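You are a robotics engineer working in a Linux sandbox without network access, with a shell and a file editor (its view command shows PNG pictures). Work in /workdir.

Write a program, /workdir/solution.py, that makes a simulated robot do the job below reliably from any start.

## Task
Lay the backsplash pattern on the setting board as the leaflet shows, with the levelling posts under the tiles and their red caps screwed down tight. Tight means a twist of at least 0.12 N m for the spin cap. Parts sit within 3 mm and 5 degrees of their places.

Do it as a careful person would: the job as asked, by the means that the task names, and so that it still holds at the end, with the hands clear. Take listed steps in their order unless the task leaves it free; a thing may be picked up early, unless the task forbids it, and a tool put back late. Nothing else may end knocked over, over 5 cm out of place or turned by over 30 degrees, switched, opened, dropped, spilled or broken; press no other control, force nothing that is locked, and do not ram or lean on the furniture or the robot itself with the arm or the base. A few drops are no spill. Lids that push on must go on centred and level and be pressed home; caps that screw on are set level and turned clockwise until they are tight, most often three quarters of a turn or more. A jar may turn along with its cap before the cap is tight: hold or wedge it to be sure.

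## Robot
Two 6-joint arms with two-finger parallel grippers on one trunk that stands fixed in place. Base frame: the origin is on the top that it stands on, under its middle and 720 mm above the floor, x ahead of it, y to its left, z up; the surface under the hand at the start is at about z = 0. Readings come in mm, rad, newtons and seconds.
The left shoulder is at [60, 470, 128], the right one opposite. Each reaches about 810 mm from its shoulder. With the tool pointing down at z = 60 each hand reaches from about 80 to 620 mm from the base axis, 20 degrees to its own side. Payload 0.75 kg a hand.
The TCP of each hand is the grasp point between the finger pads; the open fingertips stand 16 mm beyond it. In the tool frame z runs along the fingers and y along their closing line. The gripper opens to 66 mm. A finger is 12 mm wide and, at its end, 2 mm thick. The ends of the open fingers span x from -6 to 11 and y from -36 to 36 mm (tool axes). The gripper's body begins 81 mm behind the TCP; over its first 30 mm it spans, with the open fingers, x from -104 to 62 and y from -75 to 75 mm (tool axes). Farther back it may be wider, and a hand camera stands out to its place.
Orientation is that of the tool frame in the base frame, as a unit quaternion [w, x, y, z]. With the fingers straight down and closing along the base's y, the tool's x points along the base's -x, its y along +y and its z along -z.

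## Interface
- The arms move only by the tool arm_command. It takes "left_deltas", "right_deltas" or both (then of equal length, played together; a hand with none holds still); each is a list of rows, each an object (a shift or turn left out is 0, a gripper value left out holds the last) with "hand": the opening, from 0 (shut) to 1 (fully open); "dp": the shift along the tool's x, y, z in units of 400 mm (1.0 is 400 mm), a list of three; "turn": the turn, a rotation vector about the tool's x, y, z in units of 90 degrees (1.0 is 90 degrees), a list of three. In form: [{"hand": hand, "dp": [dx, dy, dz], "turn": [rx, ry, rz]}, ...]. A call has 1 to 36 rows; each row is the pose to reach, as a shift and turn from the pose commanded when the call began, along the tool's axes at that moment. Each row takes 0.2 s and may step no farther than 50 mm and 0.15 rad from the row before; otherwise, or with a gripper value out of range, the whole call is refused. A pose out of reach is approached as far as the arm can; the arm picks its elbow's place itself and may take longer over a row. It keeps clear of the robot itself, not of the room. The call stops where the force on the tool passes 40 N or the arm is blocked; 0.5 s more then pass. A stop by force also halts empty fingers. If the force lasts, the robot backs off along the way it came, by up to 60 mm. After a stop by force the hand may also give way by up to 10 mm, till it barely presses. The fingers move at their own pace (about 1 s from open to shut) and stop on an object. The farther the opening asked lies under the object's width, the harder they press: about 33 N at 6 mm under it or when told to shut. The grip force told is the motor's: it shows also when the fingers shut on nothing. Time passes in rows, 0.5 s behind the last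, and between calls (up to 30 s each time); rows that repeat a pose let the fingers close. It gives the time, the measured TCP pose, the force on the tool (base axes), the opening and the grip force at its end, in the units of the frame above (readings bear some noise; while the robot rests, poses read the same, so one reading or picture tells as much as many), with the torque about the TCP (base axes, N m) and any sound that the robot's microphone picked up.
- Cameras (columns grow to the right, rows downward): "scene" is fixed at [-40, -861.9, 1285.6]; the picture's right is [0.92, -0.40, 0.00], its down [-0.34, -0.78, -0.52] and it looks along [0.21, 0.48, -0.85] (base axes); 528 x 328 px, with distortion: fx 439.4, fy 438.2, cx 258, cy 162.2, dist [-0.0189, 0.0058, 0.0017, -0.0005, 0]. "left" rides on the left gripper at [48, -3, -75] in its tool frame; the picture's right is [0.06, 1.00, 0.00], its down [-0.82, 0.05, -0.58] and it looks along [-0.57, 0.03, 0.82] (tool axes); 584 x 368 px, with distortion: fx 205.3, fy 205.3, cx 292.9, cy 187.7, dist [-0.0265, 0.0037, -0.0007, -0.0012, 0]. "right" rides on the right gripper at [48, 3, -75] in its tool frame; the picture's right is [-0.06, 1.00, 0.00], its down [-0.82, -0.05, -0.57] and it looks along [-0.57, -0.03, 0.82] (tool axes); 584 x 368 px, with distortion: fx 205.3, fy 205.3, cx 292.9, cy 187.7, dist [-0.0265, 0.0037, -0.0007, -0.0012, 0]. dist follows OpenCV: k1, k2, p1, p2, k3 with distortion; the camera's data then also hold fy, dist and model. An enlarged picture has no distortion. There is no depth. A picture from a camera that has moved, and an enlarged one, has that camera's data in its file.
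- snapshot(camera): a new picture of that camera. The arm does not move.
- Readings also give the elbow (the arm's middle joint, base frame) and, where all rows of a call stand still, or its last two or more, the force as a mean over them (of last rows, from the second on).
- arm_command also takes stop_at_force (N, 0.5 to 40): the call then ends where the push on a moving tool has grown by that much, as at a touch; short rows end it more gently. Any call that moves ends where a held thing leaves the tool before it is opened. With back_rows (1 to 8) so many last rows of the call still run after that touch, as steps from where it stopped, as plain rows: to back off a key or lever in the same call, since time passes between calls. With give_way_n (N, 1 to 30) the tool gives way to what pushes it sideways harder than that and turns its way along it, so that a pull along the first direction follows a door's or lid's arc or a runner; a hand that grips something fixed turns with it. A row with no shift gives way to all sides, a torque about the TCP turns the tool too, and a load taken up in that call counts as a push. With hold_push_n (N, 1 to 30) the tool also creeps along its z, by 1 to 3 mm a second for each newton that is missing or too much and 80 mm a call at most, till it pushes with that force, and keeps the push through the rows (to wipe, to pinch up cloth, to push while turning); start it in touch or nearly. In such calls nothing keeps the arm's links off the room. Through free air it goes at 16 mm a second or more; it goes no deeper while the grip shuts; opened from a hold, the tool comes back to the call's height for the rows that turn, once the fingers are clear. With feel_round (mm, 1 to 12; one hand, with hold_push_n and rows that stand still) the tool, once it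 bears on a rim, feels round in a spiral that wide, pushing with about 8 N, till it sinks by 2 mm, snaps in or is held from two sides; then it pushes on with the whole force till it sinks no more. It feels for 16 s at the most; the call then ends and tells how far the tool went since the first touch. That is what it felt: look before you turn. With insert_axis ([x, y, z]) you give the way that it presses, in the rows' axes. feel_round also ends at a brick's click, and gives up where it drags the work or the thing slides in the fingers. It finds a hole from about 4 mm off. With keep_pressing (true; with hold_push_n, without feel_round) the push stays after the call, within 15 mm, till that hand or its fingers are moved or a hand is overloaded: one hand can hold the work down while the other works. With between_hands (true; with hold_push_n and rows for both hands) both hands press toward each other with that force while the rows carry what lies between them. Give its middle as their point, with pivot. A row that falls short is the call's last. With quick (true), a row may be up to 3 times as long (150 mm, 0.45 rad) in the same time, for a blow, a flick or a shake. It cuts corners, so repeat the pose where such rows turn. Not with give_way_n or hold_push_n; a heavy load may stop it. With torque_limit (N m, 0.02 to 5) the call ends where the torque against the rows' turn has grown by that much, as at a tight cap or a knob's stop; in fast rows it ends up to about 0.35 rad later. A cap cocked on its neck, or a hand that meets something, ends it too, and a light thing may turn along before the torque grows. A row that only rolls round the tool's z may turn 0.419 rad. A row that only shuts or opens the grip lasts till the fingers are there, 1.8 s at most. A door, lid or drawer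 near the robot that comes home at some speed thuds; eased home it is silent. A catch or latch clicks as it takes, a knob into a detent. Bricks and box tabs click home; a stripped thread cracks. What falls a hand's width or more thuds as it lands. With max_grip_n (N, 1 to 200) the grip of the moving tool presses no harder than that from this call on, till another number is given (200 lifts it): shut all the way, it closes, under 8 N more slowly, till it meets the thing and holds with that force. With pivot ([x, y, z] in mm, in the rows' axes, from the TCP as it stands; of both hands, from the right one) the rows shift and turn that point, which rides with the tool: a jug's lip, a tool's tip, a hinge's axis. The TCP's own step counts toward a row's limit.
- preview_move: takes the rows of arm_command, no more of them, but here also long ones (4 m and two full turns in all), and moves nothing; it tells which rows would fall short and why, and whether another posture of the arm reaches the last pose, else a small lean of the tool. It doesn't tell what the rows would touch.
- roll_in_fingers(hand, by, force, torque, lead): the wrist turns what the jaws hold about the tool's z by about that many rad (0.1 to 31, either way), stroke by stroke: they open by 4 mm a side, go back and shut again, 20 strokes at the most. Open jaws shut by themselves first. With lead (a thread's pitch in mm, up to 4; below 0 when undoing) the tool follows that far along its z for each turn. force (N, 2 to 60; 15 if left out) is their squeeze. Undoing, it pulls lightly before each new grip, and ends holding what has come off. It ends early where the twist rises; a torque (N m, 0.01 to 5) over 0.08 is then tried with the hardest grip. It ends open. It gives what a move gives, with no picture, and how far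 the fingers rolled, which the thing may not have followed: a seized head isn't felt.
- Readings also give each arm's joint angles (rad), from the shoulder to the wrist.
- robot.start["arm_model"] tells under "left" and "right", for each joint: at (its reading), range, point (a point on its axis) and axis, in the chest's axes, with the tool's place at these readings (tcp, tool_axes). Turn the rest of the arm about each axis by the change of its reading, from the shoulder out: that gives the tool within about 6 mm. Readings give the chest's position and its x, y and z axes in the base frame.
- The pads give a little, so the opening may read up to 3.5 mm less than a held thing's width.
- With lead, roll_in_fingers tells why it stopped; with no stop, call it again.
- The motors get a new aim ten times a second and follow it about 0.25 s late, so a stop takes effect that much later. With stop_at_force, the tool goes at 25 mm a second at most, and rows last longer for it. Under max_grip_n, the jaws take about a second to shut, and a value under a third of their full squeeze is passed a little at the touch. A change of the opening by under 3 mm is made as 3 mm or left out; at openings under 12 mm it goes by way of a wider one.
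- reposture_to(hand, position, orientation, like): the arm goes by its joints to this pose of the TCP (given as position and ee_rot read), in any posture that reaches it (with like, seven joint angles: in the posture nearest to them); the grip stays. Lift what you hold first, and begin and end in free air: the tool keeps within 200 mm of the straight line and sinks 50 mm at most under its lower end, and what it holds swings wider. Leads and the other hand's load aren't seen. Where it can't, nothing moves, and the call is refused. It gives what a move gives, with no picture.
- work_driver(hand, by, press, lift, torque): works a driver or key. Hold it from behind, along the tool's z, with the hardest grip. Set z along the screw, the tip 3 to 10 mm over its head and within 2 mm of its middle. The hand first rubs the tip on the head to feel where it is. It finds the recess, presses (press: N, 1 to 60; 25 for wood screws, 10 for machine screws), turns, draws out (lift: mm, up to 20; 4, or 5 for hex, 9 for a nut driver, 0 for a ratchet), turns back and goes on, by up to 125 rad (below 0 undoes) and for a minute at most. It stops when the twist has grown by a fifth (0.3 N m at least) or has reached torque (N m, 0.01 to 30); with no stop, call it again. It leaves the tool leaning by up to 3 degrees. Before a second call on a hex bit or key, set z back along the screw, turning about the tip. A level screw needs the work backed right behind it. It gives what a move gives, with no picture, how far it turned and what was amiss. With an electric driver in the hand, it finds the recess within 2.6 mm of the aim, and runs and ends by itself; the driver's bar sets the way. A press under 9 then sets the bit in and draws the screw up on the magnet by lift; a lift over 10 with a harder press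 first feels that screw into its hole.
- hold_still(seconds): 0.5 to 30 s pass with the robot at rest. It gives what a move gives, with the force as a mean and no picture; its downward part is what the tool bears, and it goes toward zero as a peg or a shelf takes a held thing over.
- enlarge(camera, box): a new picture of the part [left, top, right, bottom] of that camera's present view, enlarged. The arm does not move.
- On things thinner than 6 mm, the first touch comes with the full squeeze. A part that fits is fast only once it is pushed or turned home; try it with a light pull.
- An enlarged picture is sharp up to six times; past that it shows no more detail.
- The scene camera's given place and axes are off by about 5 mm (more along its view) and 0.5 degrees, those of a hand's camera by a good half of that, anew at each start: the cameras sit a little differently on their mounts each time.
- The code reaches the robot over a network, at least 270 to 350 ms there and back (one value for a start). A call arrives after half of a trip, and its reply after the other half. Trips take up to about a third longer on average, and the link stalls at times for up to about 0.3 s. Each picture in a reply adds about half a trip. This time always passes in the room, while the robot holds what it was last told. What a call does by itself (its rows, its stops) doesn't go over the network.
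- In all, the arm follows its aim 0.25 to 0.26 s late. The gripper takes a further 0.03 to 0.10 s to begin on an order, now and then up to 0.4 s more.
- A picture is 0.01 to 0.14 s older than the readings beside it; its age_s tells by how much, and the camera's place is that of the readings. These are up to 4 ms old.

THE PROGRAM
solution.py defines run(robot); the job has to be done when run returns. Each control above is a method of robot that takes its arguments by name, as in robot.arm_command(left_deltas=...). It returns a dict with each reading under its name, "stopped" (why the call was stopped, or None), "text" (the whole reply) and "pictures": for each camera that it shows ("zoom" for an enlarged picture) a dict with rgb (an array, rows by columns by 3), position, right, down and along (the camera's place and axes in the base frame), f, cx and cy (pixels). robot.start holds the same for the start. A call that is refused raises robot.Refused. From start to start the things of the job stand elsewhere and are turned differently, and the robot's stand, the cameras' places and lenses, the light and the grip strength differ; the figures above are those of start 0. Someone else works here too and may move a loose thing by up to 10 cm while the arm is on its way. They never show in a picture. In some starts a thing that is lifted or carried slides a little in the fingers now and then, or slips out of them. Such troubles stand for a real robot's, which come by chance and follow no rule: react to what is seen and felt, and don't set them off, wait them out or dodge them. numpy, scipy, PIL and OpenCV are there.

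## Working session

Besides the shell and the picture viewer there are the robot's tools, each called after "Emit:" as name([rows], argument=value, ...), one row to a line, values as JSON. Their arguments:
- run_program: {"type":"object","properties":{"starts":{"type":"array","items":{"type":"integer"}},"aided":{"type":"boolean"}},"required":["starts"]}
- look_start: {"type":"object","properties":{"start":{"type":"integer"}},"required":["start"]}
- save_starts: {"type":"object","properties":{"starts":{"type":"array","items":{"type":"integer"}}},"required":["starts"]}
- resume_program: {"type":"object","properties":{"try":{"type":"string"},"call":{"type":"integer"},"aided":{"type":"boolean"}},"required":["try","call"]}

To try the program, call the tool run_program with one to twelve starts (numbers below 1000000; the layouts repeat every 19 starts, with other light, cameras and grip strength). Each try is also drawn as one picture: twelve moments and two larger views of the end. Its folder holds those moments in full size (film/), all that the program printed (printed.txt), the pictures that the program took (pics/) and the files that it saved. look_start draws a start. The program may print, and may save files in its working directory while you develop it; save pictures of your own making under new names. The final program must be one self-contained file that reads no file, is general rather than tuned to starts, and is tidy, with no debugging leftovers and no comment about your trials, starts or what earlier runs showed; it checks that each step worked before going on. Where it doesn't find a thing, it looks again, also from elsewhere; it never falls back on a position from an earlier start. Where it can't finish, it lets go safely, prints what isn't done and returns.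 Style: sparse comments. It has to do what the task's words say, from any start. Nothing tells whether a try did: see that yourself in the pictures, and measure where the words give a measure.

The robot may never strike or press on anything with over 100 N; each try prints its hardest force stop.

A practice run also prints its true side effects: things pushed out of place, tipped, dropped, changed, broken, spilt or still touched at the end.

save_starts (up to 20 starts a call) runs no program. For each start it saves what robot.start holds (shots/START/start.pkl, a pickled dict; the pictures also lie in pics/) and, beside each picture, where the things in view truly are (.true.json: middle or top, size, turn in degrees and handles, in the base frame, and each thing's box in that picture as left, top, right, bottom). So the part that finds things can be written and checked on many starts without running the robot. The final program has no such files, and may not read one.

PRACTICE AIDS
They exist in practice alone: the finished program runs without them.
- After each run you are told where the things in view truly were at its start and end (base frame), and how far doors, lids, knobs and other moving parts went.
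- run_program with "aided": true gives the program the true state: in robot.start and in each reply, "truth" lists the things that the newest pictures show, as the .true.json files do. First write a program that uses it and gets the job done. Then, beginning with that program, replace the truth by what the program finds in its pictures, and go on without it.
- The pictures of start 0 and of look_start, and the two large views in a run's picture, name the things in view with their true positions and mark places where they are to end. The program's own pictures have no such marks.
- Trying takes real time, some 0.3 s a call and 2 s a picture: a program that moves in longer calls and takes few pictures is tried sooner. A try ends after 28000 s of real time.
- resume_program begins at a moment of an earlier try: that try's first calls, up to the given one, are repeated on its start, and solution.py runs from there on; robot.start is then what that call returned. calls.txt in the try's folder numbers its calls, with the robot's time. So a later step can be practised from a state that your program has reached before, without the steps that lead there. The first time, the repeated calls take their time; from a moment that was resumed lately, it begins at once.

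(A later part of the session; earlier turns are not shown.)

```bash
cd /workdir && cat src/80_job.py
```

```text
# ---------------------------------------------------------------- the job

# Place, height, yaw and lean of the right hand; mirrored for the left.
SURVEY = ((330, -110, 230, 1.57, 0.3), (350, -130, 230, 1.57, 0), (350, -250, 240, 1.57, 0), (350, -370, 240, 1.57, 0),
          (370, -490, 240, 1.57, 0), (380, -610, 240, 1.57, 0), (440, -420, 240, 0, 0.25), (400, -230, 240, 0, 0.25),
          (300, -330, 240, 0, 0), (190, -200, 240, 0, 0))
SURVEY_SHIFTS = ((0, 0, 0, 0, 0), (45, 40, -30, -0.5, 0), (-45, -40, -30, 0.5, 0))
REST = (260, -560, 240, 0.3)
# Wrist torques that mean a tight cap, allowing for the wrist's own friction: read once, or twice in a row.
TIGHT, TIGHT_TWICE = 0.33, 0.25


def close_up(arm, shape, T, margin=12.0):
    """An enlarged picture of the place where a part should be."""
    here = arm.foresee(arm.tool)
    uv = here.pixels(apply(T, box(*(shape.size[:2] + 2 * margin), 0, shape.size[2])))
    low, high = np.clip([uv.min(0) - 4, uv.max(0) + 4], 0, (here.width - 1, here.height - 1))
    return arm.look([*low, *high] if (high - low).min() > 20 else None)


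def pads_square(held):
    """The pose in the tool's frame that a part takes once the pads have closed on it."""
    y = np.array([0.0, np.sign(held[1, 1]), 0.0])
    z = held[:3, 2] * (1, 0, 1) / np.hypot(held[0, 2], held[2, 2])
    return pose(np.c_[np.cross(y, z), y, z], held[:3, 3] * (1, 0, 1))


def levelled(T, z=0.0):
    return flat(*T[:2, 3], z, yaw_of(T))


class Job:
    def __init__(self, robot):
        self.robot, self.arms = robot, [Arm(robot, name) for name in ('right', 'left')]
        self.board = max((seek_board(arm.wide) for arm in self.arms), key=lambda found: found[1])[0]
        self.loose, self.laid = [], {}
        self.out, self.surveys = set(self.arms), 0

    # -- getting about

    def things(self, without=None):
        return fixtures(self.board) + [(part.shape, part.pose) for part in [*self.loose, *self.laid.values()] if part is not without]

    def terrain(self, without=None, near=None):
        return Terrain(self.board, self.things(without) + [(SPACERS, self.board)], near)

    def go(self, arm, goal, **options):
        for least in (0, 130, 170):
            done = all(arm.move(T, **options) for T in route(arm, goal, self.terrain(), least))
            shift, turn = np.linalg.norm(arm.miss(goal).reshape(2, 3), axis=1)
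            if done or (shift < 6 and turn < 0.05):
                return
            say('  go stopped', extra(arm))
            if shift < 40:
                break
        raise Blocked('the %s hand did not get where it should' % arm.name)

    def park(self, arm):
        if arm in self.out:
            self.go(arm, mirrored(arm, *REST), hand=OPEN)
            self.out.discard(arm)

    def travel(self, arm, goal, **options):
        for other in self.arms:
            if other is not arm:
                self.park(other)
        self.out.add(arm)
        self.go(arm, goal, **options)

    def visit(self, arm, goal):
        """Brings the empty hand to a pose to look from, if it can."""
        try:
            self.travel(arm, goal, hand=OPEN)
        except Blocked:
            return False
        return True

    def rise(self, arm, height=HOVER):
        """Lifts the hand; a held part is first drawn out from beside the arm's foot."""
        here = arm.tool
        arm.move(within_reach(arm, raised(here, 10), 0.2), 4)
        if arm.load:
            spokes = (apply(here @ arm.load.held, underside(arm.load.shape)) - shoulder(arm.name)) * (1, 1, 0)
            spoke = min(spokes, key=np.linalg.norm)
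            if np.linalg.norm(spoke) < 122:
                here = flat(*spoke * (126 / np.linalg.norm(spoke) - 1)) @ here
                arm.move(raised(here, 22), 5)
        arm.move(within_reach(arm, raised(here, height), 0.2), 14)

    # -- finding things

    def get_bearings(self):
        """Calibrates both arms on the board and finds the parts."""
        boards, views = [], []
        for arm in self.arms:
            sightings = []
            for dx, dy, *rest in CALIBRATION:
                if self.visit(arm, within_reach(arm, mirrored(arm, self.board[0, 3] + dx, SIDE[arm.name] * self.board[1, 3] + dy, *rest))):
                    sightings.append(Sighting(arm.look()))
            sightings = [sighting for sighting in sightings if sighting.good]
            if len(sightings) < 4:
                raise Trouble('the setting board was not found')
            boards.append(calibrate(arm, sightings))
            say('calibrated', arm.name, len(sightings), arm.offset * 57.3, boards[-1][:3, 3])
            self.board = levelled(boards[0], BED_HEIGHT)
            arm.base = self.board @ inv(boards[-1])
            views += self.views_from(arm, SURVEY)
        self.board = flat(*np.mean([T[:2, 3] for T in boards], axis=0), BED_HEIGHT, np.mean([yaw_of(T) for T in boards]))
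        for arm, T in zip(self.arms, boards):
            arm.base = self.board @ inv(T)
        for view in views:
            view.locate()
        self.take_stock(views)

    def views_from(self, arm, stations):
        return [arm.look() for station in stations if self.visit(arm, within_reach(arm, mirrored(arm, *station)))]

    def survey(self, near=None):
        """Looks over the table anew, all of it or the part near a point; each full round looks from other places."""
        self.surveys += near is None
        views, stations = [], np.add(SURVEY, SURVEY_SHIFTS[self.surveys % 3 if near is None else 0])
        for arm in sorted(self.arms, key=lambda arm: arm not in self.out):
            spots = [apply(mirrored(arm, *station), (-10, 0, station[2]))[:2] for station in stations]
            views += self.views_from(arm, [s for s, spot in zip(stations, spots) if near is None or np.linalg.norm(spot - near) < 240])
        self.take_stock(views, near)

    def take_stock(self, views, near=None):
        x, y = self.board[:2, 3]
        low, high = np.array([40, y - 640]), np.array([x + 420, y + 640])
        if near is not None:
            low, high = np.maximum(low, near - 230), np.minimum(high, near + 230)
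        kept = [part for part in self.loose if part.astray or (near is not None and np.linalg.norm(part.at - near) >= 160)]
        fixed = fixtures(self.board) + [(part.shape, part.pose) for part in [*self.laid.values(), *kept] if part.astray]
        found = [part for part in find_parts(views, Grid(low, high, 1.5), fixed) if near is None or np.linalg.norm(part.at - near) < 160]
        found = distinct(found + kept, 0.0)
        self.loose = [part for kind in KINDS for part in [part for part in found if part.kind == kind][:self.wanted(kind)]]
        say('stock', near, len(self.loose), [(p.kind[:2], *p.at.astype(int).tolist(), round(float(p.score), 2)) for p in self.loose])

    def wanted(self, kind):
        return STOCK[kind] - sum(part.kind == kind for part in self.laid.values())

    def views_round(self, arm, shape, T, height, margin, count, views=()):
        """Close-ups of a place from as many sides, each well away from those before."""
        views, terrain, stations = list(views), self.terrain(), []
        top = max(T[2, 3] + height, terrain.under(T[:3, 3], 50) + 34)
        outline = apply(T, underside(shape) + UP * shape.size[2])
        for yaw in yaw_of(arm.tool) + np.radians(np.arange(0, 360, 20)):
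            station = within_reach(arm, pointing_down((*T[:2, 3], top), yaw))
            q = arm.joints(station)
            if q is not None and foot_room(arm, q) > 12 and terrain.room(apply(station, BODY), 16) > 16:
                view = arm.foresee(station)
                stations.append((view, sample(view.clear(), view.pixels(outline), True).mean(), q[5]))

        def merit(station):
            view, shown, wrist = station
            apart = min([np.linalg.norm((view.eye - other.eye)[:2]) for other in views] + [90])
            return shown + apart / 90 - 0.06 * abs(wrist - arm.q[5])

        while stations and len(views) < count:
            best = stations.pop(int(np.argmax([merit(station) for station in stations])))
            if self.visit(arm, best[0].tool):
                views.append(close_up(arm, shape, T, margin))
        return views

    def likely_poses(self, part, shape, guess, radius, span):
        """The ways in which a part may lie, within a radius and a span of degrees of the guess."""
        step = 1.5 if radius < 20 else 2.5
        turns = steps(np.degrees(shape.period) / 2, np.degrees(2.6 * step / np.hypot(*shape.size[:2])))
        poses = variants(levelled(guess), x=steps(radius, step), y=steps(radius, step), yaw=turns[np.abs(wrap(turns, 180)) <= span])
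        poses = [self.terrain(part, guess[:2, 3]).resting(shape, poses)]
        for place in [self.place(number) for number in self.undone if KINDS[PATTERN[number][0]] is shape]:
            near = np.linalg.norm(place[:2, 3] - guess[:2, 3]) < radius
            if near and shape is CAP:
                poses.append(variants(flat(*place[:3, 3], yaw_of(guess)), x=steps(2, 2), y=steps(2, 2), z=np.arange(0, 14, 1.5)))
            if near and shape is TRIM:  # With one edge on a rib, it rolls farther than its outline suggests.
                poses[0] = poses[0][np.abs(poses[0][:, 2, 1]) < 0.08] if radius < 20 else poses[0]
                poses += [variants(raised(place, 2.3), x=steps(3, 1.5), y=side * np.arange(1, 7), roll=[side * 15], yaw=steps(1.2, 0.6))
                          for side in (-1, 1)]
        return np.concatenate(poses)

    def search(self, part, views, guess, radius, span):
        """Finds how a part has come to lie; in a wide search it may also have fallen over."""
        upright, found = KINDS[part.kind], []
        for shape in [upright] + [shape for shape in FALLEN if shape.upright is upright and radius > 20] if views else ():
            poses = self.likely_poses(part, shape, guess, radius, span)
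            limits = spread(1.0, 0.8, 1.2, 1.2 if shape.period else 0.1)
            T, share, rating = locate(views, shape, poses, part.colour, limits, likely=guess if radius < 20 else None)
            found.append((rating * (1.1 if shape is upright else 1.0), shape, T, share))
        _, shape, T, share = max(found, key=lambda fit: fit[0], default=(0, upright, guess, 0.0))
        say('  search', radius, len(views), 'share %.2f' % share, untwist(inv(guess) @ T) * DEG, 'z %.1f' % T[2, 3], *([shape.name, [('%.3f/%.2f' % (f[0], f[3])) for f in found]] if radius > 20 else []))
        self.robot.note('search', part.kind, T, share, guess, radius, span, len(views), part.colour, job_state(self), FALLEN.index(shape) if shape in FALLEN else -1)
        if share < (0.68 if shape is TRIM and radius < 20 else 0.42 if shape in FALLEN and upright is POST else 0.55):
            return False
        part.shape, part.pose, part.score = shape, T if T[2, 3] > 2.5 or tilt_of(T) > 0.05 else levelled(T), 2.0
        return True

    def find_again(self, arm, part, guess):
        """Finds a part that has fallen or been pushed away, and counts it among the loose ones."""
        if part in self.loose:
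            self.loose.remove(part)
        for height, radius, span in ((85, 55, 30 if part.shape.size[0] > 60 else 90), (135, 90, 90)):
            guess = levelled(guess, self.terrain().under(guess[:3, 3]))
            if self.search(part, self.views_round(arm, part.shape, guess, height, radius, 3), guess, radius, span):
                self.loose.append(part)
                return
        self.survey()
        if sum(other.kind == part.kind for other in self.loose) < self.wanted(part.kind):
            raise Trouble('a %s was lost' % KINDS[part.kind].name)

    def inspect(self, arm, part):
        """Measures a part that lies under the hand; tells whether it is there."""
        view = close_up(arm, part.shape, part.pose)
        blockers = [] if part.astray else [(shape, T) for shape, T in self.things(part) if shape is BOARD or shape is CAP]
        slack = 0.8 if part.astray else 2.5
        limits = spread(slack, 0.3, 0.1, 1.6 * slack if part.shape.period else 0.1)
        turns = (0, np.pi / 2) if part.shape is POST and not part.astray else (0,)
        fits = [fit_part([view], part.shape, part.pose @ flat(0, 0, 0, turn), limits, blockers) for turn in turns]
        T, share, _ = max(fits, key=lambda fit: fit[2])
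        say('  inspect', 'share %.2f' % share, untwist(inv(part.pose) @ T) * DEG)
        self.robot.note('inspect', part.kind, T, share)
        colour = face_colour(view, part.shape, T, view.clear())
        there = share >= (0.35 if part.shape in FALLEN else 0.5 if part.astray else 0.6) and colour is not None
        if there or part.colour is None:
            part.colour = colour
        if there:
            part.pose, part.score = T if part.astray else levelled(T), 2.0
        return there

    def look_again(self, arm, part):
        """Finds a part that does not lie as expected: it may have been moved, or have fallen over."""
        if not part.astray:
            self.survey(part.at)
            same = [other for other in self.loose if other.kind == part.kind and np.linalg.norm(other.at - part.at) < 6]
            if not same or part.colour is None:
                return
            self.loose.remove(same[0])
        self.find_again(arm, part, part.pose)

    def in_hand(self, arm, stalled=False):
        """Measures how the held part sits in the fingers, where it may have slid. A trim's gloss misleads, so it goes by feel first."""
        part = arm.load
        if part.shape in FALLEN or (part.shape is TRIM and not stalled):
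            return
        view = close_up(arm, part.shape, arm.tool @ part.held, 11)
        before, limits = view.tool @ part.held, np.r_[1.0, 0.3, 0.8, np.radians([0.3, 1.2, 0.3])]
        best, most = before, 0.55
        for pitches in ([0.0], steps(15, 3)):
            poses = variants(before, x=steps(0 if part.shape is TRIM else 4, 1.3), z=np.arange(-10, 4.5, 1.3), pitch=pitches)
            T, share, _ = locate([view], part.shape, poses, part.colour, limits, likely=before, count=4)
            if share > most:
                best, most = T, share + 0.05
            if share > 0.75:
                break
        say('  in hand', 'share %.2f' % share, untwist(inv(before) @ best) * DEG, arm.opening)
        self.robot.note('hand', part.kind, best, share, part.held)
        part.held = inv(view.tool) @ best

    # -- handling

    def plan(self, kind, place):
        """The part to fetch, its grasp, the pose to bring it to, and whether that is its place."""
        shape, parts = KINDS[kind], [part for part in self.loose if part.kind == kind]
        for part in parts:
            if part.shape in FALLEN:
                return righting(self.arms, part, self.terrain(part, part.at), self.terrain(part))
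        gives = releases(shape, place, self.setting(place, parts), ways_to_hold(self.arms, shape, LEANS[:1 if shape is CAP else 7]))
        choices = []
        for part in [part for part in parts if part.astray] or parts:
            takes = grasps(shape, part.pose, self.terrain(part, part.at), ways_to_hold(self.arms, shape), FITS, ROLLS[shape], part.failed)
            choices.append((best_pair({way: take for way, take in takes.items() if not take.roll}, gives), part, takes))
        for (cost, take, give), part, takes in sorted(choices, key=lambda choice: choice[0][0]):
            relay = best_relay(shape, takes, gives, self.terrain(part)) if cost > 5 else (np.inf, None, None)
            if relay[0] + 4 < cost:
                return part, relay[1], relay[2].pose, False
            if take is not None:
                return part, take, give.pose, True
        return None

    def setting(self, place, without=()):
        """What the fingers must keep off at a place; the joints between the tiles have room for them."""
        parts = [part for part in self.laid.values() if part.shape in (POST, CAP)]
        parts += [part for part in self.loose if not (part.astray and part in without)]
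        return Terrain(self.board, fixtures(self.board) + [(part.shape, part.pose) for part in parts], place[:2, 3])

    def pick(self, part, grasp):
        """Takes the part up, if it still lies as the grasp expects."""
        arm, shape, before = grasp.arm, part.shape, part.pose
        self.travel(arm, raised(grasp.pose @ grasp.tool, HOVER), hand=grasp.opening)
        if not self.inspect(arm, part):
            part.failed.append(grasp)
            self.look_again(arm, part)
            return False
        moved = apply(part.pose, underside(shape)) - apply(before, underside(shape))
        if np.linalg.norm(moved, axis=1).max() > 1.5 + 0.7 * abs(grasp.margin):
            return False
        lying = part.pose @ inv(before) @ grasp.pose
        tool = lying @ grasp.tool
        above = lying @ flat(0, 0, (11 if shape is POST else shape.size[2]) + 5 - apply(grasp.tool, FINGERTIPS)[2]) @ grasp.tool
        arm.move(above, 12)
        arm.settle(above, max(grasp.slack / 4, 0.4), 2.0, 3 if grasp.slack > 3 else 6)
        if np.linalg.norm(arm.miss(above)[:3]) < grasp.slack + 4:
            arm.move(tool, 4)
            arm.settle(tool, 2.0, 0.8, 5)
        down = arm.miss(tool)[2] > -2.5
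        say('  pick miss', arm.miss(tool)[:3])
        if down:
            arm.grip(0.0)
        say('  gripped', arm.opening)
        if not down or abs(arm.opening + 0.7 - shape.width) > min(3.5, shape.width / 2):
            arm.grip(grasp.opening)
            self.rise(arm)
            part.failed.append(grasp)
            return False
        self.loose.remove(part)
        held = inv(arm.tool) @ lying
        arm.load, part.pose, part.held = part, lying, held if shape in FALLEN else pads_square(held)
        self.rise(arm)
        self.in_hand(arm)
        return True

    def carry(self, arm, T):
        """Brings the held part over a pose and checks how it is held."""
        self.travel(arm, within_reach(arm, raised(T, HOVER) @ inv(arm.load.held), 0.25), speed=26)
        self.in_hand(arm)

    def let_go(self, arm, play):
        part = arm.load
        arm.ease()
        part.pose = arm.tool @ part.held
        self.loose.append(part)
        arm.grip(part.shape.width + play)
        if part.shape in FALLEN:
            arm.move(arm.tool @ flat(0, 0, -12), 3)
        self.rise(arm)

    def set_down(self, arm, spot):
        """Puts the held part down on a free spot."""
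        part = arm.load
        self.carry(arm, spot)
        arm.move(raised(spot, 16) @ inv(part.held), 12)
        self.in_hand(arm)
        tool = spot @ inv(part.held)
        arm.move(raised(tool, -1), 4)
        arm.settle(raised(tool, -0.5), 5.0, 1.0, 2)
        reached = flat(*-arm.miss(tool)[:2]) @ spot
        self.let_go(arm, 18 if part.shape in FALLEN else 8)
        part.pose = reached
        if part.shape in FALLEN:
            self.find_again(arm, part, reached)

    def put_aside(self, arm):
        """Puts the held part down on the table nearby, as it cannot be taken where it should go."""
        part = arm.load
        for spot in islice(handy_spots(arm, part.shape, part.held, self.terrain()), 0, 40, 10):
            with suppress(Blocked):
                self.set_down(arm, spot)
            if not arm.load:
                return
        raise Trouble('no room was found to put a %s down' % part.shape.name)

    def lay(self, arm, place):
        """Sets the held part into its place on the board and looks how it has come to lie."""
        part = arm.load
        self.carry(arm, place)
        if self.setting(place).room(apply(place @ inv(part.held), finger_points(arm.opening + 3)), 1) < -1.5:
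            raise Blocked('the fingers have no room at the place')
        {POST: self.set_post, CAP: self.set_cap}.get(part.shape, self.set_tile)(arm, part, place)
        self.let_go(arm, 10 if part.shape in (POST, CAP) else 2)
        self.check(arm, part, place)

    def check(self, arm, part, place):
        """Looks from two sides how a part lies at its place, and from two more if it seems not to sit."""
        guess = flat(*place[:3, 3], yaw_of(part.pose) if part.shape is CAP else yaw_of(place))
        arm.grip(OPEN)
        views = [close_up(arm, part.shape, guess, 14)]
        for count in (2, 4):
            views = self.views_round(arm, part.shape, guess, HOVER + 20, 14, count, views)
            found = self.search(part, views, guess, 9, 8)
            if found and part.sits_at(place):
                break
        if not found:
            self.find_again(arm, part, guess)
        say('  sits', part.sits_at(place))

    def set_tile(self, arm, part, place):
        shift, turn = dodge(inv(self.board) @ place, part.shape)

        def at(height, away):
            return flat(*self.board[:3, 0] * shift * away) @ place @ flat(0, 0, height, turn * away) @ inv(part.held)

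        if shift or turn:
            arm.move(at(39, 2.5), 8)
            arm.settle(at(39, 2.5), 1.3, 3.0, 2)
        stalled = False
        for _ in range(3):
            arm.move(at(17, 2.0), 8)
            self.in_hand(arm, stalled)
            arm.settle(at(17, 2.0), 1.2, 3.0, 3)
            arm.move(at(9, 1.0), 5)
            arm.settle(at(9, 1.0), 0.8, 2.0, 2)
            arm.move(at(5, 0.4), 3)
            arm.settle(at(5, 0.4), 0.6, 1.5, 4)
            say('  tile miss', arm.miss(at(5, 0.4))[:3])
            for depth in (4, 8.5):
                arm.move(at(-depth, 0.3), 3)
                miss = arm.miss(at(0, 0.3))
                if miss[2] < depth - 2:
                    break
            say('  tile down', miss * DEG)
            stalled = miss[2] < -2.4
            if not stalled and np.hypot(*miss[:2]) < 1.9:
                break

    def set_post(self, arm, part, place):
        for _ in range(3):
            arm.move(raised(place, 16) @ inv(part.held), 10)
            self.in_hand(arm)
            tool = place @ inv(part.held)
            for height, speed in ((8.5, 5), (5, 2)):
                arm.move(raised(tool, height), speed)
                arm.settle(raised(tool, height), 0.35, 1.2 if height > 6 else 2.5, 6)
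                say('  post miss', height, arm.miss(raised(tool, height))[:3])
            arm.move(raised(tool, -1), 2)
            say('  post down', arm.miss(tool) * DEG)
            if arm.miss(tool)[2] > -2.0:
                break

    def set_cap(self, arm, part, place):
        for _ in range(3):
            arm.move(raised(place, 32) @ inv(part.held), 10)
            self.in_hand(arm)
            tool = place @ inv(part.held)
            for height in (25, 13, 13):
                arm.move(raised(tool, height), 5)
                arm.settle(raised(tool, height), 0.6, 2.0, 4)
                arm.move(raised(tool, 2), 4)
                say('  cap down', arm.miss(tool) * DEG)
                if arm.miss(tool)[2] > -7:
                    return
                if arm.miss(tool)[2] < -13:
                    break
        if arm.miss(tool)[2] < -13:
            raise Blocked('the cap does not go onto the stem')

    def stroke(self, arm, T):
        """Turns the cap held at T clockwise as far as the wrist allows; tells whether it has come tight."""
        creeps, firm = 0, False
        while arm.wrist < (2.9 if creeps else 2.5) and np.hypot(*arm.miss(T)[:2]) < 3.5 and arm.opening > 21:
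            if creeps:
                arm.roll(0.05, 0.05)
                say('    creep %.2f %.3f %.2f' % (arm.wrist, SIDE[arm.name] * arm.lag[5], arm.torque), extra(arm))
                held_back = SIDE[arm.name] * arm.lag[5] > 0.035
                if held_back and arm.torque >= (TIGHT_TWICE if firm else TIGHT):
                    return True
                creeps, firm = creeps - 1, held_back and arm.torque >= TIGHT_TWICE
            elif not arm.roll(min(2.7 - arm.wrist, 2.65), 0.075, torque_limit=0.12) or arm.torque > 0.18:
                creeps = 10
        return False

    def screw(self, arm, cap, place):
        """Screws a cap that is on its stem down tight, gripping it anew on its flats for each stroke."""
        def hold(heading):
            return pointing_down(place[:3, 3] + UP * 34, heading)

        starts = [hold(yaw_of(cap.pose) + eighth * np.pi / 4) for eighth in range(8)]
        starts = [(SIDE[arm.name] * q[5], T) for T in starts for q in [arm.joints(T)] if q is not None and abs(q[5]) < 2.75]
        T = min(starts, key=lambda start: start[0])[1]
        self.travel(arm, within_reach(arm, raised(T, HOVER), 0.25), hand=42)
        for _ in range(9):
            arm.move(T, 8)
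            arm.settle(T, 0.7, 1.5, 3)
            arm.grip(0.0)
            arm.bear_down(6.0, 2.5)
            tight = self.stroke(arm, T)
            say('  stroke', tight, 'wrist %.2f' % arm.wrist, arm.miss(T)[:3], arm.opening)
            arm.ease()
            arm.grip(42)
            cap.pose = flat(*cap.pose[:3, 3], yaw_of(arm.tool))
            if tight:
                break
            arm.roll(-np.floor((arm.wrist + 2.75) / (np.pi / 4)) * np.pi / 4, 0.4)
            T = hold(yaw_of(arm.tool) + np.pi)
        arm.roll(-0.5 * arm.wrist, 0.4)
        self.rise(arm)
        return tight

    def tighten(self, cap, place):
        """Tells whether the cap is tight and down on the tiles; if not, it has come off its stem."""
        able = [arm for arm in self.arms if arm.joints(pointing_down(place[:3, 3] + UP * 50, 0), 0.35) is not None] or self.arms
        arm = min(able, key=lambda arm: np.linalg.norm(shoulder(arm.name) - place[:3, 3]) - 40 * (arm in self.out))
        for _ in range(3):
            tight = self.screw(arm, cap, place)
            self.check(arm, cap, place)
            if not cap.sits_at(place) or (tight and cap.pose[2, 3] < place[2, 3] + 1.0):
                return cap.sits_at(place)
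        raise Trouble('a cap could not be screwed down tight')

    def fetch(self, kind, place):
        """Takes a part one leg of the way to its place."""
        plan = self.plan(kind, place)
        if plan is None:
            if self.surveys > 5:
                raise Trouble('no %s was found that a hand can take' % KINDS[kind].name)
            return self.survey()
        part, take, goal, direct = plan
        say('%.0f' % max(arm.reply['time_s'] for arm in self.arms), kind, part.at.astype(int), take.arm.name, take.tool[:3, 3].round(), 'lean %.2f' % np.arcsin(take.tool[0, 2]), take.roll, 'play', round(take.opening - part.shape.width), take.slack, take.margin, 'cost %.1f' % take.cost, 'to', goal[:2, 3].astype(int), direct)
        try:
            if self.pick(part, take):
                (self.lay if direct else self.set_down)(take.arm, goal)
        except Blocked:
            say('  BLOCKED', sys.exc_info()[1])
            part.failed.append(take)
            if take.arm.load:
                self.put_aside(take.arm)

    def after_slip(self):
        """Finds the part that has fallen, and looks after the bare posts that it may have struck."""
        arm = next(arm for arm in self.arms if arm.load)
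        part, arm.load = arm.load, None
        now, back = arm.tool @ part.held, (arm.tool_at(arm.before) - arm.tool) @ part.held[:, 3]
        guess = flat(*back[:2] * min(0.5, 25 / (np.linalg.norm(back) + 1e-6))) @ now
        say('  SLIP', now[:3, 3], back[:3], extra(arm))
        self.rise(arm, 25)
        self.find_again(arm, part, guess)
        for number, post in list(self.laid.items()):
            bare = not any(other is not post and other.covers(post.at) for other in self.laid.values())
            if post.shape is POST and bare and part.astray and part.covers(post.at, 25) and not part.covers(post.at, 12):
                self.loose.append(self.laid.pop(number))
                self.check(arm, post, self.place(number))

    def place(self, number):
        return self.board @ seat(*PATTERN[number])

    def advance(self, number):
        """Does the next thing that a step of the leaflet needs."""
        kind, place = PATTERN[number][0], self.place(number)
        part = next((part for part in self.loose if part.kind == kind and part.sits_at(place)), None)
        try:
            if part is None:
                self.fetch(kind, place)
            elif part.shape is not CAP or self.tighten(part, place):
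                self.loose.remove(part)
                self.laid[number] = part
        except Slipped:
            self.after_slip()

    @property
    def undone(self):
        return [number for number in range(len(PATTERN)) if number not in self.laid]

    def lay_pattern(self):
        tries = Counter()
        while self.undone:
            number = self.undone[0]
            tries[number] += 1
            if tries[number] > 20:
                raise Trouble('%s could not be brought into its place' % label(number))
            checkpoint(self)
            self.advance(number)

    def withdraw(self, arm):
        """Puts down what the hand still holds and takes it clear of the work."""
        with suppress(Trouble):
            if arm.load:
                self.put_aside(arm)
        with suppress(Trouble):
            if arm.load:
                foot = apply(arm.tool @ arm.load.held, underside(arm.load.shape))
                arm.move(raised(arm.tool, -self.terrain().room(foot, 0)), 8)
        with suppress(Trouble):
            if arm.opening < OPEN - 20 or arm.load:
                arm.grip(arm.opening + 8)
                self.rise(arm)
            self.park(arm)
```

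```bash
cd /workdir && cat dev/rec.py dev/j1.py && cat src/10_geom.py src/20_arm.py src/30_shapes.py
```

```text
import sys, pickle as _pk, time as _tm, os as _os, traceback as _tb, io as _io
np.set_printoptions(precision=2, suppress=True, linewidth=200)
class Rec:
    def __init__(s, robot): s._r = robot; s.start = robot.start; s.Refused = robot.Refused; s.log = [('start', {}, robot.start)]; s.t0 = _tm.time(); s.n = 0
    def __getattr__(s, name):
        def f(**k):
            s.n += 1
            r = getattr(s._r, name)(**k); s.log.append((name, k, r)); return r
        return f
    def note(s, what, *a): s.log.append(('note', what, a))
    def save(s): _pk.dump(s.log, open('log.pkl', 'wb'))
_out = open('out.txt', 'w')
def say(*a): print(*a, file=_out, flush=True)
def job_state(job):
    pt = lambda p: (p.kind, p.pose, p.score)
    return dict(board=job.board, loose=[pt(p) for p in job.loose], laid=[pt(p) for p in job.laid.values()], numbers=list(job.laid), out=[a.name for a in job.out],
                arms={a.name: (a.base, a.offset, a.mount, a.told_mount, a.lag) for a in job.arms})
def restore(job, st):
    job.board = st['board']; job.loose = [Part(*p) for p in st['loose']]; job.laid = dict(zip(st.get('numbers', range(17)), [Part(*p) for p in st['laid']]))
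    job.out = {a for a in job.arms if a.name in st['out']}
    for a in job.arms: a.base, a.offset, a.mount, a.told_mount, a.lag = st['arms'][a.name]
_seen = set()
def checkpoint(job):
    if len(job.laid) in _seen: return
    _seen.add(len(job.laid))
    job.robot.note('state', job_state(job)); say('CHECKPOINT', len(job.laid), 'call', job.robot.n)
    _pk.dump(job_state(job), open('state%d.pkl' % len(job.laid), 'wb'))
DEG = np.array([1, 1, 1, 57.3, 57.3, 57.3])
def extra(arm): return [l[:150] for l in arm.reply['text'].split('\n') if not l.startswith(('left_', 'right_', 'chest', 'time')) and 'joints allow' not in l]
_run = run
def run(robot):
    robot = Rec(robot)
    try:
        _run(robot)
    finally:
        robot.save(); print('real', round(_tm.time() - robot.t0))
import copy
from collections import Counter
from contextlib import suppress
from functools import lru_cache
from itertools import islice, product

import cv2
import numpy as np
from scipy import ndimage
from scipy.optimize import least_squares
from scipy.spatial import ConvexHull
from scipy.spatial.transform import Rotation

UP = np.array([0.0, 0.0, 1.0])


# ---------------------------------------------------------------- poses

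def rot(axis, angle):
    c, s = np.cos(angle), np.sin(angle)
    i, j = (axis + 1) % 3, (axis + 2) % 3
    R = np.eye(3)
    R[i, i] = R[j, j] = c
    R[j, i], R[i, j] = s, -s
    return R


def pose(R=None, p=(0, 0, 0)):
    T = np.eye(4)
    if R is not None:
        T[:3, :3] = R
    T[:3, 3] = p
    return T


def flat(x, y, z=0.0, yaw=0.0):
    return pose(rot(2, yaw), (x, y, z))


def inv(T):
    return pose(T[:3, :3].T, -T[:3, :3].T @ T[:3, 3])


def apply(T, X):
    return np.asarray(X, float) @ T[:3, :3].T + T[:3, 3]


def twist(v):
    return pose(Rotation.from_rotvec(v[3:]).as_matrix(), v[:3])


def untwist(T):
    return np.r_[T[:3, 3], Rotation.from_matrix(T[:3, :3]).as_rotvec()]


def raised(T, dz):
    return flat(0, 0, dz) @ T


def yaw_of(T):
    return np.arctan2(T[1, 0], T[0, 0])


def tilt_of(T):
    return np.arccos(np.clip(T[2, 2], -1, 1))


def wrap(angle, period=2 * np.pi):
    return (angle + period / 2) % period - period / 2


def pointing_down(p, yaw=0.0, lean=0.0):
    """Tool pose; the camera looks along yaw and a positive lean takes the wrist backwards."""
    return pose(rot(2, yaw) @ rot(1, -lean) @ np.diag([-1.0, 1.0, -1.0]), p)


# ---------------------------------------------------------------- arms

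SIDE = {'left': -1, 'right': 1}
UPPER_ARM, FOREARM, HAND = np.array([59.55, 0.0, 300.0]), 300.0, 199.8
OPEN = 66.0
FRICTION = np.array([2.8, 11.0, 5.5, 2.5, 3.0, 3.0]) * 1e-3
STICTION = np.array([4.5, 14.0, 8.0, 4.5, 4.5, 4.5]) * 1e-3
STIFFNESS = np.array([43.0, 200.0, 180.0, 60.0, 30.0, 8.0]) * 1e3
SAG = np.array([0.0, -8.0, 0.0, 0.0, 0.0, 0.0]) * 1e-3


def shoulder(name):
    return np.array([60.0, -470.0 * SIDE[name], 128.0])


def forward(name, q):
    s = SIDE[name]
    base = rot(2, s * q[0])
    fore = base @ rot(1, q[1] + q[2])
    R = fore @ rot(2, s * q[3]) @ rot(1, q[4]) @ rot(2, s * q[5])
    return pose(R, shoulder(name) + base @ rot(1, q[1]) @ UPPER_ARM + fore[:, 2] * FOREARM + R[:, 2] * HAND)


def inverse(name, T, bend=0.2):
    """Joint angles for a tool pose, or None; bend is the least bend of the elbow."""
    s = SIDE[name]
    w = T[:3, 3] - T[:3, 2] * HAND - shoulder(name)
    upper, crank = np.linalg.norm(UPPER_ARM), np.arctan2(UPPER_ARM[0], UPPER_ARM[2])
    c = (w @ w - upper ** 2 - FOREARM ** 2) / (2 * upper * FOREARM)
    if not -0.9 < c < np.cos(bend):
        return None
    e = np.arccos(c)
    turn = np.arctan2(w[1], w[0])
    lift = np.arctan2(np.hypot(w[0], w[1]), w[2]) - np.arctan2(FOREARM * np.sin(e), upper + FOREARM * np.cos(e))
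    M = (rot(2, turn) @ rot(1, lift + e)).T @ T[:3, :3]
    return np.array([s * turn, lift - crank, e + crank, s * np.arctan2(M[1, 2], M[0, 2]),
                     np.arccos(np.clip(M[2, 2], -1, 1)), s * np.arctan2(M[2, 1], -M[2, 0])])


class Trouble(Exception):
    """The job cannot go on."""


class Blocked(Trouble):
    """A move cannot be made as planned."""


class Slipped(Trouble):
    """The held part has left the fingers."""


class Arm:
    """One arm. Poses are true ones: the readings with the calibrated base and joint offsets applied."""

    def __init__(self, robot, name):
        self.robot, self.name = robot, name
        self.base, self.offset = np.eye(4), np.zeros(6)
        self.lag, self.load = np.zeros(6), None
        self.read(robot.start)
        self.before = self.q
        self.told_mount = inv(forward(name, self.q)) @ camera_pose(robot.start['pictures'][name])
        self.mount = self.told_mount.copy()
        self.wide = View(robot.start['pictures'][name], self)

    def read(self, reply):
        """Takes in a reply; the tool's position is told more finely than the joint angles and refines them."""
        q = np.delete(reply[self.name + '_joint angles'], 2)
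        here = forward(self.name, q)[:3, 3]
        J = np.stack([(forward(self.name, q + d)[:3, 3] - here) / 1e-4 for d in np.eye(6) * 1e-4], 1)
        self.q = q + J.T @ np.linalg.solve(J @ J.T + 100 ** 2 * np.eye(3), reply[self.name + '_position'] - here)
        self.opening = reply[self.name + '_opening']
        self.torque = abs(reply[self.name + '_wrist_torque'][2])
        self.reply = reply

    def tool_at(self, q):
        return self.base @ forward(self.name, q + self.offset)

    @property
    def tool(self):
        return self.tool_at(self.q)

    def joints(self, T, bend=0.3):
        q = inverse(self.name, inv(self.base) @ T, bend)
        if q is None:
            return None
        q = q - self.offset
        within = abs(q[0]) < 2.6 and -1.5 < q[1] < 1.17 and abs(q[3]) < 1.6 and 0.35 < q[4] < 2.14 and abs(q[5]) < 2.98
        return q if within else None

    def command(self, aims, hand=None, **options):
        """Plays aims (joint angles of the motors) as rows from the present aim."""
        origin = inv(forward(self.name, self.q + self.lag + SAG))
        rows = []
        for q in aims:
            step = untwist(origin @ forward(self.name, q + SAG))
            rows.append({'dp': (step[:3] / 400).tolist(), 'turn': (step[3:] / (np.pi / 2)).tolist()})
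            if hand is not None:
                rows[-1]['hand'] = float(np.clip(hand / OPEN, 0, 1))
        self.before = self.q
        try:
            self.read(self.robot.arm_command(**{self.name + '_deltas': rows}, **options))
        except self.robot.Refused as refusal:
            raise Blocked(str(refusal))
        stopped, short = self.reply['stopped'], 'out of reach' in self.reply['text']
        self.lag = -SAG if stopped else np.zeros(6) if short else aims[-1] - self.q
        if self.load and ('left the tool' in (stopped or '') or self.opening < max(self.load.shape.width - 6, 1.2)):
            raise Slipped('a %s slipped from the %s hand' % (self.load.shape.name, self.name))
        return not (stopped or short)

    def follow(self, path, free=True, **options):
        """Follows joint angles, leading each joint by its friction in the way that it has to go."""
        before, lead, aims = self.q, self.lag, []
        for i, q in enumerate(path):
            ahead = path[min(i + 2, len(path) - 1)] - before
            lead = np.where(np.abs(ahead) > 1.1e-3, np.sign(ahead) * FRICTION, np.clip(lead, -FRICTION, FRICTION))
            aims.append(q + lead)
            before = q
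        start = self.q
        done = self.command(aims, **options)
        if done and free:
            moved = (self.q - start) * np.sign(lead) > 2.5e-3
            self.lag = np.where(moved | (np.abs(self.q - start) > 0.03), lead, np.clip(self.lag, -FRICTION, FRICTION))
        return done

    def path(self, start, goal, speed):
        """Eased joint path that swings round the shoulder with the tool's radius and height blended evenly."""
        centre = shoulder(self.name)
        ends = [forward(self.name, q + self.offset)[:3, 3] - centre for q in (start, goal)]
        ends = np.array([(np.hypot(p[0], p[1]), np.arctan2(p[1], p[0]), p[2]) for p in ends])

        def at(t):
            q = start + (goal - start) * t
            r, a, z = ends[0] + (ends[1] - ends[0]) * t
            T = pose(forward(self.name, q + self.offset)[:3, :3], centre + (r * np.cos(a), r * np.sin(a), z))
            exact = inverse(self.name, T, 0.15)
            return q if exact is None else q + wrap(exact - self.offset - q)

        marks = [forward(self.name, at(t)) for t in np.linspace(0, 1, 9)]
        steps = np.array([untwist(inv(a) @ b) for a, b in zip(marks, marks[1:])])
        size = 8 * max(np.linalg.norm(steps[:, :3], axis=1).max() / speed, np.linalg.norm(steps[:, 3:], axis=1).max() / 0.115)
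        pace = np.r_[0.5, np.ones(max(int(np.ceil(size)) - 1, 0)), 0.5, 0.2, 0.05]
        return [at(t) for t in np.cumsum(pace) / pace.sum()]

    def move(self, T, speed=34.0, **options):
        goal = self.joints(T, 0.2)
        if goal is None:
            raise Blocked('a pose is out of reach')
        path = self.path(self.q, goal, speed)
        while path:
            count = len(path) if len(path) <= 26 else min(26, len(path) - 5)
            if not self.follow(path[:count], **options):
                return False
            path = path[count:]
        return True

    def miss(self, T):
        tool = self.tool
        return np.r_[T[:3, 3] - tool[:3, 3], Rotation.from_matrix(T[:3, :3] @ tool[:3, :3].T).as_rotvec()]

    def jacobian(self):
        return np.stack([self.miss(self.tool_at(self.q + d)) / 1e-4 for d in np.eye(6) * 1e-4], 1)

    def nudge(self, change):
        """Moves some joints by a little and eases the pull on the others, so that they stay stuck."""
        way, change = np.sign(change), np.clip(change, -0.02, 0.02)
        stuck = np.where(way * self.lag > FRICTION, np.minimum(np.abs(self.lag) + 1.5e-3, 0.035), 0)
        lead = np.where(way == 0, 0.5 * self.lag, way * np.max([np.abs(change) + FRICTION, STICTION, stuck], axis=0))
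        start = self.q
        done = self.command([self.q + lead] * 2)
        self.lag = np.where((self.q - start) * way > 1.4e-3, way * FRICTION, self.lag)
        return done

    def settle(self, T, across=0.5, height=0.8, tries=8):
        """Closes in on T: with the large joints as far as friction lets them, the rest with the wrist."""
        for turn in range(tries + 1):
            error, J = self.miss(T), self.jacobian()
            change = np.linalg.solve(J, error)
            if np.hypot(*error[:2]) < across and abs(error[2]) < height and np.abs(error[3:]).max() < 0.015:
                return True
            coarse = np.where(np.abs(change) > 3e-3, change, 0) * (1, 1, 1, 0, 0, 0)
            if abs(error[2] - J[2] @ coarse) > 0.8 * height:
                coarse[2] += (error[2] - J[2] @ coarse) / J[2, 2]
            rest = error - J @ coarse
            fine = np.linalg.solve(J[[0, 1, 5], 3:], rest[[0, 1, 5]])
            fine = np.where(np.abs(fine) > (3e-3 * across, 3e-3 * across, 5e-3), fine, 0)
            if turn == tries or not (self.move(T, 4) if np.abs(change).max() > 0.035 else self.nudge(np.r_[coarse[:3], fine])):
                break
        return False

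    def bear_down(self, force, depth):
        """Sets the motors so that the tool still pushes down with that force when it has sunk by depth."""
        J = self.jacobian()
        way = np.linalg.solve(J, -depth * np.eye(6)[2])
        self.command([self.q + way + np.sign(way.round(3)) * FRICTION - J[2] * force / STIFFNESS] * 2)

    def ease(self):
        self.command([self.q + np.clip(self.lag, -FRICTION / 2, FRICTION / 2)])

    def roll(self, by, step, **options):
        """Turns the wrist alone, clockwise as seen from above."""
        shares = np.linspace(0, 1, max(int(np.ceil(abs(by) / step)), 1) + 1)[1:]
        return self.command([self.q + self.lag + np.eye(6)[5] * SIDE[self.name] * by * share for share in shares], **options)

    @property
    def wrist(self):
        return SIDE[self.name] * self.q[5]

    def grip(self, width):
        self.load = None
        self.command([self.q + self.lag], hand=width)

    def foresee(self, T):
        """A view without a picture of its own, for the geometry of the camera at a tool pose."""
        view = copy.copy(self.wide)
        view.opening = OPEN
        view.locate(T)
        return view

    def look(self, box=None):
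        if box is None:
            return View(self.robot.snapshot(camera=self.name)['pictures'][self.name], self)
        return View(self.robot.enlarge(camera=self.name, box=[int(round(b)) for b in box])['pictures']['zoom'], self)


def camera_pose(picture):
    u, _, vt = np.linalg.svd(np.c_[picture['right'], picture['down'], picture['along']])
    return pose(u @ vt, picture['position'])

# ---------------------------------------------------------------- shapes

class Solid:
    """A convex body with points strung along its edges."""

    def __init__(self, corners, gap=2.5, crease=0.55):
        self.corners, self.style = np.array(corners, float), (gap, crease)
        hull = ConvexHull(self.corners)
        self.planes = np.unique(hull.equations.round(5), axis=0)
        points, ways, faces = [], [], []
        for i, simplex in enumerate(hull.simplices):
            for k, j in enumerate(hull.neighbors[i]):
                if j < i or hull.equations[i, :3] @ hull.equations[j, :3] > 0.9999:
                    continue
                a, b = self.corners[np.delete(simplex, k)]
                length = np.linalg.norm(b - a)
                count = int(np.clip(round(length / gap), 1, 25))
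                for t in (np.arange(count) + 0.5) / count:
                    points.append(a + (b - a) * t)
                    ways.append((b - a) / length)
                    faces.append(hull.equations[[i, j], :3])
        self.points, self.ways, self.faces = np.array(points), np.array(ways), np.array(faces)
        self.sharp = (self.faces[:, 0] * self.faces[:, 1]).sum(1) < np.cos(crease)

    def hides(self, eye, X, grow=0.0):
        """Whether the body lies between the eye and the points (all in its own frame)."""
        start = self.planes[:, :3] @ eye + self.planes[:, 3] - grow
        rate = (X - eye) @ self.planes[:, :3].T
        t = -start / np.where(np.abs(rate) < 1e-9, 1e-9, rate)
        enter = np.where(rate < 0, t, 0).max(1)
        leave = np.where(rate >= 0, t, 1).min(1)
        return enter < np.minimum(leave, 1)


def box(x, y, z0, z1):
    return [(a * x / 2, b * y / 2, z) for a in (-1, 1) for b in (-1, 1) for z in (z0, z1)]


def turned(profile, sides=32):
    angles = np.arange(sides) * 2 * np.pi / sides
    return [(r * np.cos(a), r * np.sin(a), z) for r, z in profile for a in angles]


class Shape:
    """A part as convex solids. Its frame has z up from the middle of its foot; the fingers close along y."""

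    def __init__(self, name, solids, size=(1, 1, 1), period=0.0, width=None):
        self.name, self.solids, self.size, self.period = name, solids, np.array(size, float), period
        self.width, self.upright, self.lie = width or self.size[1], self, np.eye(4)

    def edges(self, eye):
        """Points, directions and outline flags of the edges seen from the eye."""
        found = []
        for solid in self.solids:
            front = np.einsum('nkc,nc->nk', solid.faces, eye - solid.points) > 0
            outline = front[:, 0] != front[:, 1]
            seen = outline | (front.all(1) & solid.sharp)
            for other in self.solids:
                if other is not solid:
                    seen &= ~other.hides(eye, solid.points, -0.15)
                    outline &= ~other.hides(eye, eye + (solid.points - eye) * 3)
            found.append((solid.points[seen], solid.ways[seen], outline[seen]))
        return [np.concatenate(column) for column in zip(*found)]

    def hides(self, eye, X, grow=0.0):
        return np.any([solid.hides(eye, X, grow) for solid in self.solids], axis=0)


class Fallen(Shape):
    """A part that has tipped over by an angle about the x or y axis. Turning it back by RIGHTING lets it drop onto its foot."""

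    def __init__(self, upright, axis, angle, width, yaw=0.0):
        R = rot(axis, angle) @ rot(2, yaw)
        corners = np.concatenate([solid.corners for solid in upright.solids]) @ R.T
        lie = pose(R, -corners.min(0) - np.ptp(corners, axis=0) * (0.5, 0.5, 0))
        solids = [Solid(apply(lie, solid.corners), *solid.style) for solid in upright.solids]
        super().__init__('fallen ' + upright.name, solids, np.ptp(corners, axis=0), 2 * np.pi, width)
        self.upright, self.lie, self.axis = upright, lie, axis
        tipped = pose(rot(axis, -RIGHTING))
        self.tipped = raised(tipped, -apply(tipped @ lie, corners @ R)[:, 2].min())


def trim_corners():
    corners = []
    for x, radius in ((62.6, 8.9), (63.7, 7.7)):
        arc = [(radius * np.cos(a), 11 + radius * np.sin(a)) for a in np.linspace(0, np.pi, 13)]
        corners += [(end * x, y, z) for end in (-1, 1) for y, z in arc + [(-radius, 0), (radius, 0)]]
    return corners


def glaze(x, y):
    return Solid(box(x, y, 4, 11) + box(x - 2, y - 2, 12, 12)[::2], 2.0, 1.0)


LONG = Shape('long tile', [glaze(101, 48)], (101, 48, 12), np.pi)
SQUARE = Shape('square tile', [glaze(48, 48)], (48, 48, 12), np.pi / 2)
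TRIM = Shape('pencil trim', [Solid(trim_corners(), 1.2, 1.0)], (127.5, 18, 20), np.pi)
POST = Shape('levelling post', [Solid(box(24, 30, 0, 2.1), 1.2), Solid(box(16.3, 3.7, 2.1, 10.7) + box(8, 2.1, 13.7, 13.7)[::2], 1.2),
                                Solid(turned([(2, 13.7), (2, 35.3), (1.3, 36.2)], 24), 1.5, 1.0)], (24, 30, 36.2), np.pi, 3.7)
CAP = Shape('spin cap', [Solid(turned([(19, 0), (19, 2.7), (13.5, 10.9)], 64), 2.5, 1.2),
                         Solid(turned([(13.2, 10.9), (13.2, 30)], 40), 2.0), Solid(turned([(2.45, 30), (2.45, 30.1)], 16))], (38, 38, 30), 0.0, 26.4)
RIGHTING = 1.14
FALLEN = (Fallen(TRIM, 0, np.pi / 2, 20.0), Fallen(POST, 1, 1.87, 4.0), Fallen(POST, 1, 1.95, 4.0, np.pi / 2),
          Fallen(CAP, 1, 1.78, 26.4), Fallen(CAP, 1, np.pi, 38.0))

# Sections of a finger in the tool's frame: z, least and greatest x, thickness.
FINGER = np.array([(16, -3.2, 8.5, 2), (-20, -16, 18.5, 13), (-45, -26, 26, 21), (-62, -22, 24, 23)], float)


def finger(side, opening, grow=0.0):
    """Corners of a finger's hull in the tool's frame."""
    return np.array([(x, side * (opening / 2 + y), z + grow) for z, x0, x1, thick in FINGER
                     for x in (x0 - grow, x1 + grow) for y in (-grow, thick + grow)])
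```

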